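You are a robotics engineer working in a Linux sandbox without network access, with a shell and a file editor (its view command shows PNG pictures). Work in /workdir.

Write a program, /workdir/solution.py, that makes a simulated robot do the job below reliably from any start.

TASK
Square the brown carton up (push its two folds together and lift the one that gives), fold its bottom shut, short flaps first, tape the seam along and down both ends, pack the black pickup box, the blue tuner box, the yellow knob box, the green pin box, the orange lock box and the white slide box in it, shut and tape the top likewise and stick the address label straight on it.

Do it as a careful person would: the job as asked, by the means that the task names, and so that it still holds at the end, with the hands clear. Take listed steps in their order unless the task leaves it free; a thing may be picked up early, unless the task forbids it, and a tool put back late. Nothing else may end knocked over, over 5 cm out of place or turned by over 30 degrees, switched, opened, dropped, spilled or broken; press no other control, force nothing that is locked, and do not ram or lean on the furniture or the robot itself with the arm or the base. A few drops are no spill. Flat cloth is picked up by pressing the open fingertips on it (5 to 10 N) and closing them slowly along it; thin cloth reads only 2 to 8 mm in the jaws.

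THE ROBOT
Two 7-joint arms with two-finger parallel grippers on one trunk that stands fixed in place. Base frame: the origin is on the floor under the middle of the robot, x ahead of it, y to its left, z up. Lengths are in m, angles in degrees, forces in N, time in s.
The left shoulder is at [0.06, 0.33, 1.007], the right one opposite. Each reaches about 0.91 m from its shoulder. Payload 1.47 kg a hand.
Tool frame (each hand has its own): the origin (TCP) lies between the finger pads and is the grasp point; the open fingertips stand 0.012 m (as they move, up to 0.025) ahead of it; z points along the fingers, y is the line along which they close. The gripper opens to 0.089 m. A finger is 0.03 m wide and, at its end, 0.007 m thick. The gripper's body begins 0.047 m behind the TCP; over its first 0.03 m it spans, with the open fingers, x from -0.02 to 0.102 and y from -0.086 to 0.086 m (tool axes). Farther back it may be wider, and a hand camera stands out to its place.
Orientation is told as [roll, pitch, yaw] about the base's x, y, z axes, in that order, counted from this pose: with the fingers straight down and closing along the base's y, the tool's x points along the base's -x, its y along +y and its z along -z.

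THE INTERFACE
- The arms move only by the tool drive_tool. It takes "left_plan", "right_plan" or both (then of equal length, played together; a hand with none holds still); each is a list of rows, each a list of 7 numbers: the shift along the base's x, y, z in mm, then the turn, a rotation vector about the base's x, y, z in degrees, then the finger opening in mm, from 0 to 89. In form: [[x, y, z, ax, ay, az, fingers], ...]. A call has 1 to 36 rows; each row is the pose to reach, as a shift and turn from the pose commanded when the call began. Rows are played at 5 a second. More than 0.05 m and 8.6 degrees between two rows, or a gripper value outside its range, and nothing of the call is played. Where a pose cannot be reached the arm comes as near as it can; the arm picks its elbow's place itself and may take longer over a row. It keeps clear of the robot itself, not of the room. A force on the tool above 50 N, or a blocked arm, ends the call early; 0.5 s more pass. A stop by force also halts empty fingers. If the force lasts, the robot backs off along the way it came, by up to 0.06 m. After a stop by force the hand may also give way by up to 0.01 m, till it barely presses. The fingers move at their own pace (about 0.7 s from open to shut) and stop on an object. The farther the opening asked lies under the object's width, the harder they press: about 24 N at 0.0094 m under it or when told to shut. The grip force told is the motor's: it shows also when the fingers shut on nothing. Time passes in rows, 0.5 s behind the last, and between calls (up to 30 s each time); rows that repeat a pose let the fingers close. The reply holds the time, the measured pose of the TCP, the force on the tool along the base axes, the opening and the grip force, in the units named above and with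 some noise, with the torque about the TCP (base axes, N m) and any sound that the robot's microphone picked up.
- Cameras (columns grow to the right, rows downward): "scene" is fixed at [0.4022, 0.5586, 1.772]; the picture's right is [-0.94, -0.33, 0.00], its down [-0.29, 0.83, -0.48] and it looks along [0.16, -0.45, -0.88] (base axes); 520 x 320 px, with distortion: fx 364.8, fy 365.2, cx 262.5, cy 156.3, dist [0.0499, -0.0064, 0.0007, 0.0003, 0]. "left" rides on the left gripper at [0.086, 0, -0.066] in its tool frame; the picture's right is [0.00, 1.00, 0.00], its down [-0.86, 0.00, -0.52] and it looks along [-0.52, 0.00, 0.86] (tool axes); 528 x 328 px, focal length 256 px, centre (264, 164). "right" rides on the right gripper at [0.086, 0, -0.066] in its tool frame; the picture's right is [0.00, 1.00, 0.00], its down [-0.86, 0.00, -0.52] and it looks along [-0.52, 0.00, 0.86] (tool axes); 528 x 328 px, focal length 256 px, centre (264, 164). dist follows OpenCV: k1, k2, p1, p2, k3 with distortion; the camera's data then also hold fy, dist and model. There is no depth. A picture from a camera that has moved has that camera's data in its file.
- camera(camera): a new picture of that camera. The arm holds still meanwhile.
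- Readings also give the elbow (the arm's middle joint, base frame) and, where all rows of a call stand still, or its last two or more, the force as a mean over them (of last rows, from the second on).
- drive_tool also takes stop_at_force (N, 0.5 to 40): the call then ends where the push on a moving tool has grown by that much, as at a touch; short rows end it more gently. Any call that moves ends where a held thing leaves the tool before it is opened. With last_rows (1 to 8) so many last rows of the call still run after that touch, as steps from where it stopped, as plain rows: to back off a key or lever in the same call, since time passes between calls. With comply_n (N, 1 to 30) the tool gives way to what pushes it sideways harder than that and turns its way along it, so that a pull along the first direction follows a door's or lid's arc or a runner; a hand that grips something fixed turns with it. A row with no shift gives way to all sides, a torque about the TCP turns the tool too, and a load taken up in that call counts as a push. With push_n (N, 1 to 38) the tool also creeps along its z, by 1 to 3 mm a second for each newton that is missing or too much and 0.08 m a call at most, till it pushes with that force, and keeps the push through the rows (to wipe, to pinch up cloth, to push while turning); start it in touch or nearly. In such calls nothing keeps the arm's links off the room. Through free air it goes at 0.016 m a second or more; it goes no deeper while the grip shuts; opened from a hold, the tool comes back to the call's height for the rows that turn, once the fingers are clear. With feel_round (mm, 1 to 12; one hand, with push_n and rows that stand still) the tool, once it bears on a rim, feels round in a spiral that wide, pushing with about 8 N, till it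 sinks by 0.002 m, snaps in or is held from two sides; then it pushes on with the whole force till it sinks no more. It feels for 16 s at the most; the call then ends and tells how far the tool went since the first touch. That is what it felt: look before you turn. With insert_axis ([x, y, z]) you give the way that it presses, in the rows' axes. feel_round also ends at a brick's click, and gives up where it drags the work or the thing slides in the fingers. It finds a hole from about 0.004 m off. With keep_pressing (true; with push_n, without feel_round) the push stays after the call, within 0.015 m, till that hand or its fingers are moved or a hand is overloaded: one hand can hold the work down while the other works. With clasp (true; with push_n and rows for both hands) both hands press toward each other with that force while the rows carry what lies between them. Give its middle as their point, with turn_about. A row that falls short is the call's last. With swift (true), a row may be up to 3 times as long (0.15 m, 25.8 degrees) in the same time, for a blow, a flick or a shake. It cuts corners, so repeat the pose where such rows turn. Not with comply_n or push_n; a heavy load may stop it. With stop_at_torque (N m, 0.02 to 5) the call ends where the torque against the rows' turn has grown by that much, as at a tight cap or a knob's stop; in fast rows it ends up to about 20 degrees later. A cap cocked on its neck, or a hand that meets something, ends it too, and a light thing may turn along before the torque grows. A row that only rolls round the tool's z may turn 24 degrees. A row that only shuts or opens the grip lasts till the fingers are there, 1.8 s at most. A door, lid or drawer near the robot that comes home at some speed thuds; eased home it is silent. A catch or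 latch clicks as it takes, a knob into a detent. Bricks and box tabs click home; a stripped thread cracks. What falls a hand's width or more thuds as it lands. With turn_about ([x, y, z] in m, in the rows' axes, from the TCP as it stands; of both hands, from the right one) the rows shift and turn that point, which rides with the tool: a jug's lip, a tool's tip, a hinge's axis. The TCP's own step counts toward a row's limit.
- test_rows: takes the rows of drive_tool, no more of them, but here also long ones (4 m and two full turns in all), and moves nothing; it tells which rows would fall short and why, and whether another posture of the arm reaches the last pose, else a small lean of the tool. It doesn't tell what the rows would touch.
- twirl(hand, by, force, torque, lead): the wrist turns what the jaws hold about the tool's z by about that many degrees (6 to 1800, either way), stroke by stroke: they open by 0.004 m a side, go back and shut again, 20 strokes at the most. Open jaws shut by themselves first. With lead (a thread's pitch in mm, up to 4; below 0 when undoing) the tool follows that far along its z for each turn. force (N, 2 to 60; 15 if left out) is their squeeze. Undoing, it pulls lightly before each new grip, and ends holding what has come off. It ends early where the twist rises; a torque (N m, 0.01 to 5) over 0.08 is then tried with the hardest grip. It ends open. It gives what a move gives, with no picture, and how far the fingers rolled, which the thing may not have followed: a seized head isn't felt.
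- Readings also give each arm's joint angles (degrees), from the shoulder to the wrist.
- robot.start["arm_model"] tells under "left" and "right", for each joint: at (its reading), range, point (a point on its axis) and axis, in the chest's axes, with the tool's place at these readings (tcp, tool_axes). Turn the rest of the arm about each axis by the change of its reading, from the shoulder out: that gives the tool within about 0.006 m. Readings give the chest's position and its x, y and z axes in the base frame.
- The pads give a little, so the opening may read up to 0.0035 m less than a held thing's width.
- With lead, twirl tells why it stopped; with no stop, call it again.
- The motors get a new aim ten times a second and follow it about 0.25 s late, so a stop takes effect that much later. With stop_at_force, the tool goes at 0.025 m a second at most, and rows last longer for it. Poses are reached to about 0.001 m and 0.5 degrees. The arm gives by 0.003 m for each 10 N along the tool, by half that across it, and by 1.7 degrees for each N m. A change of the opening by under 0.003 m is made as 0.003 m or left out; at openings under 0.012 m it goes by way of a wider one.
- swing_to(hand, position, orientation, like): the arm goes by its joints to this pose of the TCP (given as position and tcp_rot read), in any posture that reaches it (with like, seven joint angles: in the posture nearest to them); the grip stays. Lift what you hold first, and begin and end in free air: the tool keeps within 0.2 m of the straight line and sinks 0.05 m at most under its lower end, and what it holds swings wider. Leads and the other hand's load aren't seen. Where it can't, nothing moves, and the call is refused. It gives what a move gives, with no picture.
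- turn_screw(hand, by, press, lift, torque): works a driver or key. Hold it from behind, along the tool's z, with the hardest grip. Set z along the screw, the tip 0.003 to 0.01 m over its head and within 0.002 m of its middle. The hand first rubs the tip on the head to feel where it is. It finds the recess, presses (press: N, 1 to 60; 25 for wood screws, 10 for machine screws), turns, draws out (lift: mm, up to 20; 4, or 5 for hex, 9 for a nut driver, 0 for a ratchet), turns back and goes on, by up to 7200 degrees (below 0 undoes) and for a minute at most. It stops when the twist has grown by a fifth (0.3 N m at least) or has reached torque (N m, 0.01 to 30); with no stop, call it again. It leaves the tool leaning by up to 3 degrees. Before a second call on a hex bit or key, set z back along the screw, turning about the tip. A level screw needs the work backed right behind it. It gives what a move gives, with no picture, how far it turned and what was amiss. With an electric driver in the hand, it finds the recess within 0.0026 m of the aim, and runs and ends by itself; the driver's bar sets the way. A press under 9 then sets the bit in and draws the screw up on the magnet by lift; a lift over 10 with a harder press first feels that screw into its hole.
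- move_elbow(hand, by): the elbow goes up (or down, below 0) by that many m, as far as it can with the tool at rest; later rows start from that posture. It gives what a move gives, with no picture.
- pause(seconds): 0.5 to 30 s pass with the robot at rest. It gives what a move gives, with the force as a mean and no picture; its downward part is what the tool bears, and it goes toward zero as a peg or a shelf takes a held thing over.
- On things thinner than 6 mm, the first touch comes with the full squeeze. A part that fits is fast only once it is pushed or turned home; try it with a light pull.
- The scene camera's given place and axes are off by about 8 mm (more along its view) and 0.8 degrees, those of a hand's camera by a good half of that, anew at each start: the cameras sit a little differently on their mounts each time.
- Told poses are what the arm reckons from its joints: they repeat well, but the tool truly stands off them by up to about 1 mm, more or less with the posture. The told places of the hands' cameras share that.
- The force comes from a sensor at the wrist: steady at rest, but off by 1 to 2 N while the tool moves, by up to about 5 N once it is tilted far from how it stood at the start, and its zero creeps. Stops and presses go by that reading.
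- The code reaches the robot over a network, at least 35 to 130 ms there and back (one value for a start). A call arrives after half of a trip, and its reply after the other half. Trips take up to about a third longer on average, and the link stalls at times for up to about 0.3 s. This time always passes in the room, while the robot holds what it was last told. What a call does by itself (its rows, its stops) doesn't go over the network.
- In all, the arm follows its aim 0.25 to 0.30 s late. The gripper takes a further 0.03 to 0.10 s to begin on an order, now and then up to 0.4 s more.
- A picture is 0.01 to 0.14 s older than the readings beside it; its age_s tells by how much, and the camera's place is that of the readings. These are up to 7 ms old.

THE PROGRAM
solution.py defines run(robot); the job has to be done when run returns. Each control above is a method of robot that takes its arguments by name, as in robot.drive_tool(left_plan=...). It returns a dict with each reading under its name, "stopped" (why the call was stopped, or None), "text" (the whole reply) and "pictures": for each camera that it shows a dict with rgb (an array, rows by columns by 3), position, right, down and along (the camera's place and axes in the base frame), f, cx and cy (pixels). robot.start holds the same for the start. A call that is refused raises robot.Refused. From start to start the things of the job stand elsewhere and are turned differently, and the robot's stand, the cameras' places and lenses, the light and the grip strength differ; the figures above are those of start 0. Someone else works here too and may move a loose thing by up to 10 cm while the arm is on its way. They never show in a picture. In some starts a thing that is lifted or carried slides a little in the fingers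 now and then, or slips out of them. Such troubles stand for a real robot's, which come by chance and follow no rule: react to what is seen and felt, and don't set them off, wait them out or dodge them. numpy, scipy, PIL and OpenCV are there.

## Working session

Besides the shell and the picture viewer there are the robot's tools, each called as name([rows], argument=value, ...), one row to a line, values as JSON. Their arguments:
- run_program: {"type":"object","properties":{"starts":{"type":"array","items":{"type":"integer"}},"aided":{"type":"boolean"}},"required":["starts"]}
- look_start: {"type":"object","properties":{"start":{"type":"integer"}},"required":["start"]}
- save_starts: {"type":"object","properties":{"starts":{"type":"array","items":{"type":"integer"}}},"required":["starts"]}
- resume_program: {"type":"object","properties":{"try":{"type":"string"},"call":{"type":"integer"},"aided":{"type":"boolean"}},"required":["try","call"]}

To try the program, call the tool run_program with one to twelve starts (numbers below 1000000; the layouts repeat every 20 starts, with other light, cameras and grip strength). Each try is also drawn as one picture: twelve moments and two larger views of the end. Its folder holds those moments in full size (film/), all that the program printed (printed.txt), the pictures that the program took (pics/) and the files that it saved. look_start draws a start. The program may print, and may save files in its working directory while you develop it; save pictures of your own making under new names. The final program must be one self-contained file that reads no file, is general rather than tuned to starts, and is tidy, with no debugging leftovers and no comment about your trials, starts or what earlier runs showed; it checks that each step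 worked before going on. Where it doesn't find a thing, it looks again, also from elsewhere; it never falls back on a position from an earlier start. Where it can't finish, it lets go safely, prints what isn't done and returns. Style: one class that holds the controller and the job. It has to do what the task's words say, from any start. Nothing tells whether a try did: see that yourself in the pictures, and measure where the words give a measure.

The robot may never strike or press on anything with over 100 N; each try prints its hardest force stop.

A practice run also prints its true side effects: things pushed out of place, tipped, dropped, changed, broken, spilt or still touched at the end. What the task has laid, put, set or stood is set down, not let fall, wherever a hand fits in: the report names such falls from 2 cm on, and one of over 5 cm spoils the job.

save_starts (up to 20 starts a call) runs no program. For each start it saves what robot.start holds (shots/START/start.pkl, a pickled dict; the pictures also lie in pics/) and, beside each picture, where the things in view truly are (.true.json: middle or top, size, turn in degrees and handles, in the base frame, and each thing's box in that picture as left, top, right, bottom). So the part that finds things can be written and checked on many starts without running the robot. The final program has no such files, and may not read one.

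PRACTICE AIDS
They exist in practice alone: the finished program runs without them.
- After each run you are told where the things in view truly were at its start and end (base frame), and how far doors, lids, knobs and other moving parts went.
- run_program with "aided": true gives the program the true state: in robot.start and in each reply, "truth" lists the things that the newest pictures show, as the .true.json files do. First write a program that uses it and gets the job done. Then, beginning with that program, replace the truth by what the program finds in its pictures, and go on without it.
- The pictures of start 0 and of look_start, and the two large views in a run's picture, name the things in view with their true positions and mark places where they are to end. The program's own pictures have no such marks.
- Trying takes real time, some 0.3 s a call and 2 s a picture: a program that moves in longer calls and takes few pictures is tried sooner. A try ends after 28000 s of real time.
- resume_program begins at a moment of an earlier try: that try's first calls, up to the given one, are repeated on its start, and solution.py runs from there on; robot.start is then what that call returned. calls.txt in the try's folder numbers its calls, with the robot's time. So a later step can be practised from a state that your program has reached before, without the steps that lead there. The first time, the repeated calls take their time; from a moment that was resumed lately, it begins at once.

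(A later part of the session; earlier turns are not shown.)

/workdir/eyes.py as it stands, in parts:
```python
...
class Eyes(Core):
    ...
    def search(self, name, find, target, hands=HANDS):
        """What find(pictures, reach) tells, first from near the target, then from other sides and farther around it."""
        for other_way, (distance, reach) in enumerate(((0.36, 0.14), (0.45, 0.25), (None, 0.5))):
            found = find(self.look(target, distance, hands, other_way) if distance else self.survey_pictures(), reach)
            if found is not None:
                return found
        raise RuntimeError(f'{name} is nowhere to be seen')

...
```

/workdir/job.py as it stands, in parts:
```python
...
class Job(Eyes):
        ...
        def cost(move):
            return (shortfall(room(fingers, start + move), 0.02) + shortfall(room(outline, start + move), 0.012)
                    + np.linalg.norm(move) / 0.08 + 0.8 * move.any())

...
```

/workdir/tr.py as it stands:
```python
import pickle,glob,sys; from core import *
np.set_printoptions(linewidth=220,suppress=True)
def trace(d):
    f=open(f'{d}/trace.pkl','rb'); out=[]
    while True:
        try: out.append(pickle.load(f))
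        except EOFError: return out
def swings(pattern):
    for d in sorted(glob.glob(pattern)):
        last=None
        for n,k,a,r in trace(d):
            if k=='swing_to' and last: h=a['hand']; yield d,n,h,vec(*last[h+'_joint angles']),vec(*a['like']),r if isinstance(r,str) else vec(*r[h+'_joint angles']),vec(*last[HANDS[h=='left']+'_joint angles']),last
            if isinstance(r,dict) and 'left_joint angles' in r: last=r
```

View /workdir/m.png

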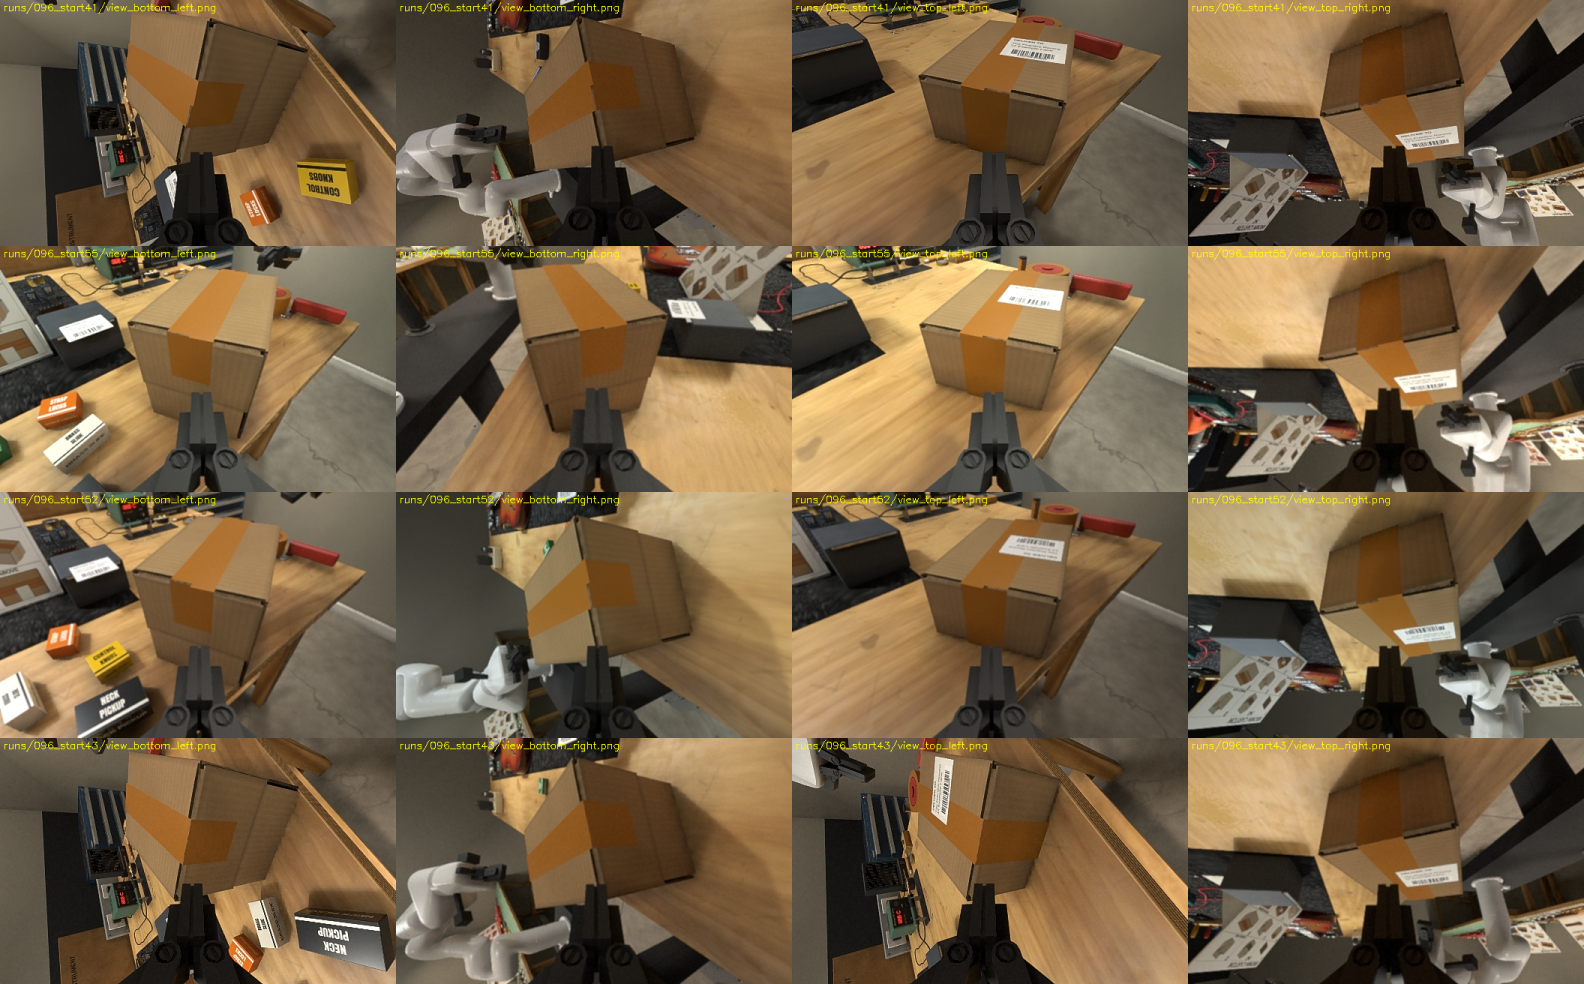

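```bash
cd /workdir && cat > t39.py <<'EOF'
from tr import *
import collections
for d in sorted(glob.glob(sys.argv[1])):
    T=[t for t in trace(d) if isinstance(t[3],dict) and 'right_position' in t[3]]; out=[]
    for i,(n,k,a,r) in enumerate(T):
        if k=='drive_tool' and 'left_plan' not in a and 9<=len(a.get('right_plan',[]))<=18 and .02<r['right_grip_width']<.024 and len(T[i-1][2].get('right_plan',[])) in (2,6) and 15<a['right_plan'][-1][2]<30 and any('rip' in str(t[3].get('heard')) for t in T[i-4:i]):
            c=lambda ts:sum(str(t[3].get('heard')).count('rip') for t in ts)
            j=i+1
            while len(T[j][2].get('right_plan',[]))==2: j+=1
            e=j
            while 'left_plan' not in T[e][2] and T[e][1]=='drive_tool': e+=1
            df=vec(*T[j-1][3]['right_ft_force'])-r['right_ft_force']
            out.append(f"{c(T[i-8:i])}+{c(T[i:i+1])}+{c(T[i+1:j])}+{c(T[j:e])} h{np.hypot(*df[:2]):.1f}")
    print(d[5:],' | '.join(out))
EOF
python t39.py 'runs/09[36]*'
```

```text
093_start41 2+1+0+5 h0.9
093_start44 2+1+0+5 h0.9 | 2+1+0+5 h0.8 | 4+1+0+5 h0.6 | 4+1+0+5 h1.1
093_start45 2+1+0+5 h0.8 | 2+1+0+5 h0.4 | 4+1+0+5 h0.8 | 4+1+0+5 h1.1
093_start48 2+1+0+5 h0.8 | 2+1+0+5 h0.5 | 4+1+0+5 h0.7 | 4+0+1+5 h1.1
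093_start50 2+1+0+5 h0.9 | 2+1+0+5 h1.3 | 4+0+1+5 h0.8 | 3+0+1+5 h0.9
093_start51 2+0+1+5 h0.9 | 2+0+1+5 h0.7
093_start53 2+1+0+5 h0.9 | 2+1+0+5 h0.7 | 4+1+0+5 h0.4 | 4+1+0+5 h0.4
093_start58 
096_start41 2+1+0+5 h0.9 | 2+1+0+5 h0.8 | 3+1+0+5 h0.6 | 4+1+0+5 h0.7
096_start42 2+1+0+5 h0.5 | 2+1+0+5 h0.9 | 4+1+0+5 h0.6 | 4+1+0+5 h0.6
096_start43 2+1+0+5 h0.5 | 2+1+0+5 h0.6 | 4+1+0+5 h0.5 | 4+1+0+5 h0.4
096_start46 2+1+0+5 h0.6 | 2+1+0+5 h0.6 | 4+1+0+5 h0.4 | 4+1+0+5 h1.0
096_start48 2+0+1+5 h0.1 | 2+1+0+5 h0.8
096_start51 2+1+0+5 h0.9 | 2+1+0+5 h1.4 | 4+0+1+5 h0.6 | 3+1+0+5 h0.4
096_start52 2+1+0+5 h0.2 | 2+1+0+5 h0.7 | 4+1+0+5 h0.7 | 4+1+0+5 h0.9
096_start55 2+1+0+5 h1.1 | 2+0+1+0 h4.6 | 2+1+0+0 h4.1 | 2+1+0+5 h0.6 | 4+1+0+5 h0.9 | 4+0+1+5 h1.3
096_start56 
096_start58 2+1+0+5 h0.8 | 2+1+0+5 h1.2 | 4+1+0+5 h0.6
```

```bash
cd /workdir && for s in 41 43 58; do sed -n '/STEP 20 /,/STEP 22 /p' runs/096_start$s/log.txt | grep -av "look:" | cut -c1-170; done; sed -n '/STEP 2 /,/STEP 3 /p' runs/096_start46/log.txt | grep -av "look:" | cut -c1-170
```

```text
#768 t=1240 STEP 20 fold the short top flaps
   fold_short_flaps: [(21, 0, 1), (21, 0, 1)] cost 1.1 L 0.4 R 0.6 gap 48
#779 t=1252  d71 there True [ 0.44  0.45  0.43 -2.12  0.36  0.54] true off [-1 -1  0  1  0  1  0  0]
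#794 t=1282  d72 carton [0.54 1.  ] [ 559 -246  -59   91   86   88  -46  -44    0    1] err [-1  2  1 -1 -1  2  0 -1] 
#794 t=1282 STEP 21 fold the long top flaps
   bend_long_flaps: [(-0.03, 30.0, 1.0), (-0.03, 35.0, -1.0)] cost 2.1 L 0.7 R 1.2 gap 33
#809 t=1300  d73 there True [ 0.54  0.55  2.15 -2.5  -1.11  1.49] true off [ 1 -2 -1  1  1 -2  0  1]
#811 t=1308 RECOVER
#823 t=1323  d74 carton [0.51 1.  ] [ 575 -240  -61   92   87   89  -33    2    0    1] err [ 0  3  1  0  1  2 -8 -2] 
   fold_short_flaps: [(21, 0, 1), (10, 0, 1)] cost 1.2 L 0.4 R 0.5 gap 29
#833 t=1335  d75 there True [ 0.51  0.49  1.28 -2.94  0.26 -0.17] true off [ 0 -2 -1  0 -1 -2  8  2]
#847 t=1365  d76 carton [0.54 1.  ] [ 575 -240  -61   92   89   90  -30    5    0    1] err [ 0  2  1  0  0  3 -5  0] 
Could not fold the long top flaps: a long flap still stands up
#847 t=1365 RECOVER
#854 t=1371  d77 carton [0.54 1.  ] [ 575 -240  -61   92   89   90  -30    5    0    1] err [ 0  3  1  0  0  3 -5  1] 
   bend_long_flaps: [(-0.03, 40.0, 1.0), (-0.03, 25.0, 1.0)] cost 1.6 L 0.5 R 0.5 gap 25
#862 t=1380  d78 there True [ 0.47  0.49 -0.79 -0.19 -0.79 -0.13] true off [ 0 -3 -1  0  0 -3  5 -1]
#877 t=1406  d79 carton [0.58 1.  ] [ 584 -235  -64   92   89   91   45   48    0    1] err [0 2 1 0 0 3 0 1] 
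#877 t=1406 STEP 22 tape the top from one end
#756 t=1218 STEP 20 fold the short top flaps
   fold_short_flaps: [(30, 0, 1), (21, 0, 1)] cost 1.0 L 0.6 R 0.4 gap 64
#765 t=1230  d69 there True [ 0.48  0.49 -1.66  2.75  0.02  0.59] true off [ 0  0  0  0  1 -1  1  2]
#778 t=1257  d70 carton [0.61 1.  ] [ 557 -152  -59   91   86   90  -45  -46    0    1] err [ 0  0  0  1  1  1  0 -1] 
#778 t=1257 STEP 21 fold the long top flaps
   bend_long_flaps: [(-0.03, 30.0, 1.0), (-0.03, 35.0, -1.0)] cost 1.9 L 0.5 R 1.1 gap 33
#792 t=1274  d71 there True [ 0.55  0.54  0.81 -0.28  0.04 -1.05] true off [ 0  0  0 -1 -1 -1  0  1]
#794 t=1281 RECOVER
#806 t=1295  d72 carton [0.56 1.  ] [ 573 -146  -61   90   85   90  -23    4    0    1] err [ 1  1  0  0  1  1 -1 -1] 
   fold_short_flaps: [(21, 0, -1), (10, 0, 1)] cost 1.1 L 0.6 R 0.5 gap 82
#815 t=1305  d73 there True [ 0.53  0.54 -2.41  1.24 -0.35 -0.61] true off [-1 -1  0  0 -1 -1  1  1]
#827 t=1331  d74 carton [0.54 1.  ] [ 572 -146  -61   91   87   88  -23    3    0    1] err [-1  1  0  1  0  0  0 -2] 
Could not fold the long top flaps: a long flap still stands up
#827 t=1331 RECOVER
#834 t=1338  d75 carton [0.53 1.  ] [ 572 -146  -61   91   88   89  -23    3    0    1] err [-1  1  0  0  1  0 -1 -2] 
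   bend_long_flaps: [(-0.03, 30.0, 1.0), (-0.03, 35.0, 1.0)] cost 1.2 L 0.4 R 0.6 gap 33
#842 t=1346  d76 there True [ 0.51  0.51 -0.38  1.43 -0.67 -1.16] true off [ 1 -1  0  0 -1  0  1  2]
#855 t=1369  d77 carton [0.56 1.  ] [ 579 -142  -63   89   87   88   45   48    0    1] err [ 0  2  0 -1 -1  0 -1  1] 
#855 t=1369 STEP 22 tape the top from one end
#913 t=1487 STEP 20 fold the short top flaps
   fold_short_flaps: [(21, 0, 1), (21, 0, 1)] cost 1.0 L 0.5 R 0.4 gap 48
#925 t=1500  d92 there True [ 0.47  0.47 -0.13 -1.16 -0.09 -1.02] true off [ 1 -1  0  0 -2  1  0  1]
#940 t=1532  d93 carton [0.55 1.  ] [ 521 -247  -64   91   88   88  -47  -43    0    1] err [0 1 1 0 0 1 0 0] 
#940 t=1532 STEP 21 fold the long top flaps
   bend_long_flaps: [(-0.03, 30.0, 1.0), (-0.03, 35.0, -1.0)] cost 2.0 L 0.6 R 1.1 gap 33
#954 t=1551  d94 there True [ 0.52  0.51  0.71 -0.46 -0.07 -1.82] true off [ 0 -1 -1  0  0 -1  0  0]
#956 t=1558 RECOVER
#968 t=1573  d95 carton [0.55 1.  ] [ 540 -242  -66   92   88   89  -31    3    0    1] err [ 0  1  0  1  1  3  0 -2] 
   fold_short_flaps: [(21, 0, 1), (21, 0, 1)] cost 0.9 L 0.4 R 0.4 gap 48
#979 t=1587  d96 there True [ 0.5   0.5  -1.19 -1.89  0.3  -1.17] true off [ 0 -1  0 -1 -1 -3  0  2]
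#994 t=1618  d97 carton [0.48 1.  ] [ 539 -243  -65   92   91   89  -31    2    0    1] err [-1  0  1  1  2  2 -1 -2] 
Could not fold the long top flaps: a long flap still stands up
#994 t=1618 RECOVER
#1001 t=1626  d98 carton [0.47 1.  ] [ 540 -242  -66   92   88   89  -31    3    0    1] err [ 0  1  0  1  0  2 -1 -2] 
   bend_long_flaps: [(-0.03, 30.0, 1.0), (-0.03, 35.0, -1.0)] cost 2.1 L 0.7 R 1.1 gap 33
#1015 t=1644  d99 there True [ 0.47  0.47 -0.77 -0.47 -0.41 -1.57] true off [ 0 -1  0 -1  0 -2  1  2]
#1038 t=1687  d100 carton [0.58 1.  ] [ 550 -238  -68   92   90   90   47   48    0    1] err [0 0 0 1 1 3 1 0] 
#1038 t=1687 STEP 22 tape the top from one end
#133 t=203 STEP 2 stand it up
   stand_up: [(-0.045, 30.0, 1.0)] cost 1.1 L 1.0 R 0.1 gap 166
#148 t=224  d7 there True [ 0.51  0.5  -4.16 -0.42  0.03  0.76] true off [ 1  0  0 -1 -1 -2 -3  1]
   stand_up: [(0.05, 20.0, 1.0)] cost 0.6 L 0.0 R 0.4 gap 39
#174 t=272  d8 carton [0.44 1.   0.44 0.44] [ 591 -134  -58   83   -1    1    2   -4    0    0] err [ 0  0  0  0 -1  1  1 -3] 
Could not stand it up: the carton does not stand square
#174 t=272 RECOVER
#180 t=278  d9 carton [0.44 1.  ] [ 591 -134  -58   83   -1    1    1   -4    0    0] err [ 0  0  0  0 -1  1  0 -2] 
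   stand_up: [(-0.045, 30.0, 1.0)] cost 0.4 L 0.4 R 0.0 gap 174
#187 t=288  d10 there True [ 0.41  0.4   0.22 -1.1   0.37 -0.41] true off [ 0  0  0  0  1 -1  0  2]
   stand_up: [(0.05, 20.0, 1.0)] cost 0.4 L 0.0 R 0.4 gap 74
#213 t=332  d11 carton [0.45 1.   0.45 0.45] [ 596 -145  -58   91   -1   -2    2   -4    0    0] err [ 0 -1  0  0 -1 -2  1 -2] 
#213 t=332 STEP 3 fold the short bottom flaps
```

```bash
cd /workdir && sed -n '/STEP 14 /,/STEP 15 /p' runs/096_start46/log.txt | grep -av "look:\|refused\|lacks" | cut -c1-170;  sed -n '/STEP 15 /,/STEP 16 /p' runs/096_start52/log.txt | grep -av "look:\|refused\|lacks" | cut -c1-170; sed -n '/STEP 18 /,/STEP 19 /p' runs/096_start48/log.txt | grep -av "look:\|refused\|lacks\|!!\|stop:" | cut -c1-150
```

```text
#583 t=904 STEP 14 pack the black box
#591 t=912  d46 box black [0.51 0.58] err [-0.5 -0.3  0. ] 0.5 at [0.56  0.086] 4
   carry: [(1, 11)] cost 2.2 L 0.1 R 2.1 gap 346
#604 t=930  d47 is_at black True [ 0.53  0.68  0.78 -0.48] err [-0.5 -0.3  0. ] 0.5 at [0.56  0.086] 4
Could not pack the black box: the box is not between the fingers 67.9
#607 t=937 RECOVER
#641 t=980 BAD d48 box black [0.13 0.27] NONE 
#641 t=980  d48 carton [0.62 1.  ] [ 599 -197  -57   91   -1    0  -47  -43    0    1] err [ 0  0  0  0 -1  0  0 -1] 
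#653 t=996  d49 box black [0.42 0.55] err [-0.3 -0.7  0. ] 0.3 at [ 0.549 -0.014] 11
   black: direct 8.7, relay 1.7 right
   carry: [(1, 1, 40, 18)] cost 1.1 L 0.0 R 1.1 gap 154
#662 t=1010  d50 is_at black True [ 0.64  0.75  0.78 -0.68] err [-0.3 -0.7  0. ] 0.3 at [ 0.549 -0.014] 11
#670 t=1024  d51 is_at black True [0.54 0.66 1.38 0.44] err [-0.6  0.1  0. ] 0.3 at [0.568 0.012] 11
   carry: [(1, 11)] cost 0.7 L 0.0 R 0.7 gap 155
#678 t=1035  d52 is_at black True [ 0.4   0.7   0.77 -0.67] err [-0.6  0.1  0. ] 0.3 at [0.568 0.012] 11
#686 t=1058 TILTED black pickup box 7
#686 t=1058  d53 is_at black True [0.57 0.47 7.55 0.11] err [-1.6  0.1  0. ] -0.1 at [ 0.562 -0.184] 33
#686 t=1058 STEP 15 pack the blue box
#530 t=851 STEP 15 pack the blue box
#539 t=860  d44 box blue [0.46 0.68] err [0.3 0.8 0. ] -0.2 at [0.498 0.042] -21
   carry: [(-1, 20)] cost 0.6 L 0.0 R 0.6 gap 68
#543 t=866  d45 is_at blue True [0.58 0.72 1.48 0.2 ] err [0.3 0.8 0. ] -0.2 at [0.498 0.042] -21
Could not pack the blue box: the box is not between the fingers 67.6
#546 t=874 RECOVER
#565 t=898 BAD d46 box blue [0 0] NONE 
#565 t=898  d46 carton [0.63 1.  ] [ 558 -292  -60   93    0   -1  -46  -48    0    1] err [ 1  0  0  0  0  0 -1 -4] 
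#574 t=908  d47 box blue [0.5  0.59] err [0.9 0.7 0. ] -0.4 at [0.563 0.089] -15
   carry: [(1, 20)] cost 5.9 L 0.0 R 5.9 gap 82
#582 t=920  d48 is_at blue True [ 0.62  0.74  1.19 -0.32] err [0.9 0.7 0. ] -0.4 at [0.563 0.089] -15
#590 t=945 TILTED blue tuner box 7
#590 t=945  d49 is_at blue True [ 0.58  0.55  2.74 -1.33] err [ 0.6 -0.2  0. ] 0.3 at [ 0.553 -0.331] 30
#590 t=945 STEP 16 pack the yellow box
#744 t=1163 STEP 18 pack the orange box
#755 t=1176  d67 box orange [0.63 0.5 ] err [-0.2  1.1  0. ] -0.1 at [0.634 0.271] -63
   orange: direct 191.9, relay 1.0 left
   carry: [(1, 1, 20, 18)] cost 0.5 L 0.4 R 0.1 gap 480
#765 t=1190  d68 is_at orange True [ 0.56  0.54  1.68 -0.39] err [-0.2  1.1  0. ] -0.1 at [0.634 0.271] -63
Could not pack the orange box: a thing slipped out of the fingers
#770 t=1201 RECOVER
#782 t=1214  d69 carton [0.52 1.  ] [ 559 -204  -60   92    0    1  -46  -45    0    1] err [ 1  0  0  1  0  1  0 -1] 
#790 t=1222 BAD d70 box orange [0 0] NONE 
#800 t=1236  d71 box orange [0.62 0.53] err [ 0.1 -0.   0. ] -0.2 at [0.626 0.272] -59
   orange: direct 206.8, relay 1.1 left
   carry: [(1, 1, 20, 18)] cost 0.4 L 0.3 R 0.1 gap 472
#807 t=1250  d72 is_at orange True [0.57 0.55 1.75 0.42] err [ 0.1 -0.   0. ] -0.2 at [0.626 0.272] -59
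Could not pack the orange box: a thing slipped out of the fingers
#812 t=1261 RECOVER
#823 t=1274  d73 carton [0.53 1.  ] [ 559 -204  -60   92    0    2  -46  -45    0    1] err [ 1  0  0  1  0  2  0 -1] 
#831 t=1282 BAD d74 box orange [0 0] NONE 
#840 t=1291  d75 box orange [0.61 0.53] err [0.6 0.1 0. ] -0.8 at [0.611 0.28 ] -60
   orange: direct 163.9, relay 1.2 left
   carry: [(1, 1, 20, 18)] cost 0.5 L 0.4 R 0.1 gap 478
#847 t=1304  d76 is_at orange True [0.53 0.56 1.72 0.42] err [0.6 0.1 0. ] -0.8 at [0.611 0.28 ] -60
#855 t=1320  d77 is_at orange True [ 0.49  0.57  1.64 -0.18] err [-0.2 -0.2  0. ] 0.2 at [0.532 0.074] -60
   carry: [(1, 20)] cost 0.6 L 0.1 R 0.5 gap 354
#862 t=1331  d78 is_at orange True [ 0.4   0.59  2.04 -0.02] err [-0.2 -0.2  0. ] 0.2 at [0.532 0.074] -60
Could not pack the orange box: the box is not between the fingers 73.2
#865 t=1338 RECOVER
#877 t=1353  d79 box orange [0.57 0.55] err [ 2.5 -2.2  0. ] -0.2 at [ 0.535 -0.018] -62
#877 t=1353  d79 carton [0.52 1.  ] [ 560 -204  -60   92    0    3  -46  -42    0    1] err [ 1 -1  0  0  0  3  0  2] 
#885 t=1362  d80 box orange [0.43 0.51] err [ 0.5 -0.2  0. ] 0.9 at [ 0.532 -0.016] -61
   orange: direct 35.1, relay 1.4 right
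   carry: [(1, 1, 40, 18)] cost 0.8 L 0.1 R 0.7 gap 229
#892 t=1373  d81 is_at orange True [ 0.53  0.58  1.03 -1.18] err [ 0.5 -0.2  0. ] 0.9 at [ 0.532 -0.016] -61
Could not pack the orange box: a thing slipped out of the fingers
Not done: pack the orange box, pack the white box, fold the short top flaps, fold the long top flaps, tape the top from one end, put the tape gun back
#897 t=1384 STEP 99 clear the hands
#903 t=1394 gave up at pack the orange box
```

```bash
cd /workdir && cat > t40.py <<'EOF'
from tr import *
import re
for d in sorted(glob.glob('runs/09[36]*')):
    L=open(d+'/log.txt').read()
    m=re.search(r'STEP 21 .*?\n.*?bend_long_flaps: (.*?) cost.*?#(\d+) [^\n]*there[^\n]*\n(.*?)\n',L,re.S)
    if not m: continue
    n=int(m.group(2)); T={t[0]:t for t in trace(d)}
    r=T[n+2][3]; r0=T[n+1][3]
    print(d[5:],m.group(1),r['stopped'] and r['stopped'][:60],[(vec(*r[h+'_ft_force'])-r0[h+'_ft_force']).round(1) for h in HANDS])
EOF
python t40.py
```

```text
093_start44 [(-0.03, 40.0, 1.0), (-0.03, 25.0, 1.0)] None [array([ 1.6, -0.8,  1.5]), array([ 2.3, -0.4,  7.9])]
093_start45 [(-0.03, 40.0, 1.0), (-0.03, 25.0, 1.0)] None [array([3.5, 2.2, 5.1]), array([-3.3, -0.6,  5.7])]
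093_start48 [(-0.03, 30.0, 1.0), (-0.03, 35.0, -1.0)] stopped in row 9 (right hand): the force on the tool changed [array([ 1.1, -1.5, -0.5]), array([ 0. , -1.7,  0.6])]
093_start50 [(-0.03, 30.0, 1.0), (-0.03, 35.0, -1.0)] None [array([2.8, 0.7, 4.2]), array([ 1.6, -0.3,  8.3])]
093_start53 [(-0.03, 30.0, 1.0), (-0.03, 35.0, -1.0)] None [array([3. , 1. , 3.6]), array([ 1.5, -0.1,  8.8])]
096_start41 [(-0.03, 30.0, 1.0), (-0.03, 35.0, -1.0)] stopped in row 9 (right hand): the force on the tool changed [array([0.8, 1.5, 1.1]), array([ 1.7, -0.3, -0.4])]
096_start42 [(-0.03, 30.0, 1.0), (-0.03, 35.0, 1.0)] None [array([2.6, 1.1, 3.6]), array([ 0.7, -0.3,  9.4])]
096_start43 [(-0.03, 30.0, 1.0), (-0.03, 35.0, -1.0)] stopped in row 9 (right hand): the force on the tool changed [array([-0.7, -0.5, -1.4]), array([ 2.7,  0.2, -1.7])]
096_start46 [(-0.03, 40.0, 1.0), (-0.03, 25.0, 1.0)] None [array([2.3, 3.1, 5.3]), array([-3.7, -1.2,  6.5])]
096_start51 [(-0.03, 40.0, 1.0), (-0.03, 25.0, 1.0)] None [array([2. , 0.3, 1.2]), array([0.5, 3.2, 2.7])]
096_start52 [(-0.03, 40.0, 1.0), (-0.03, 35.0, -1.0)] None [array([ 1.7, -0.9,  1.1]), array([-4. , -0.1,  6.4])]
096_start55 [(-0.03, 40.0, 1.0), (-0.03, 35.0, -1.0)] None [array([2.6, 0.7, 2.5]), array([-2.5, -1.2,  6.6])]
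096_start58 [(-0.03, 30.0, 1.0), (-0.03, 35.0, -1.0)] stopped in row 9 (right hand): the force on the tool changed [array([0.7, 0.2, 2.3]), array([ 1.6, -0.9, -0.6])]
```

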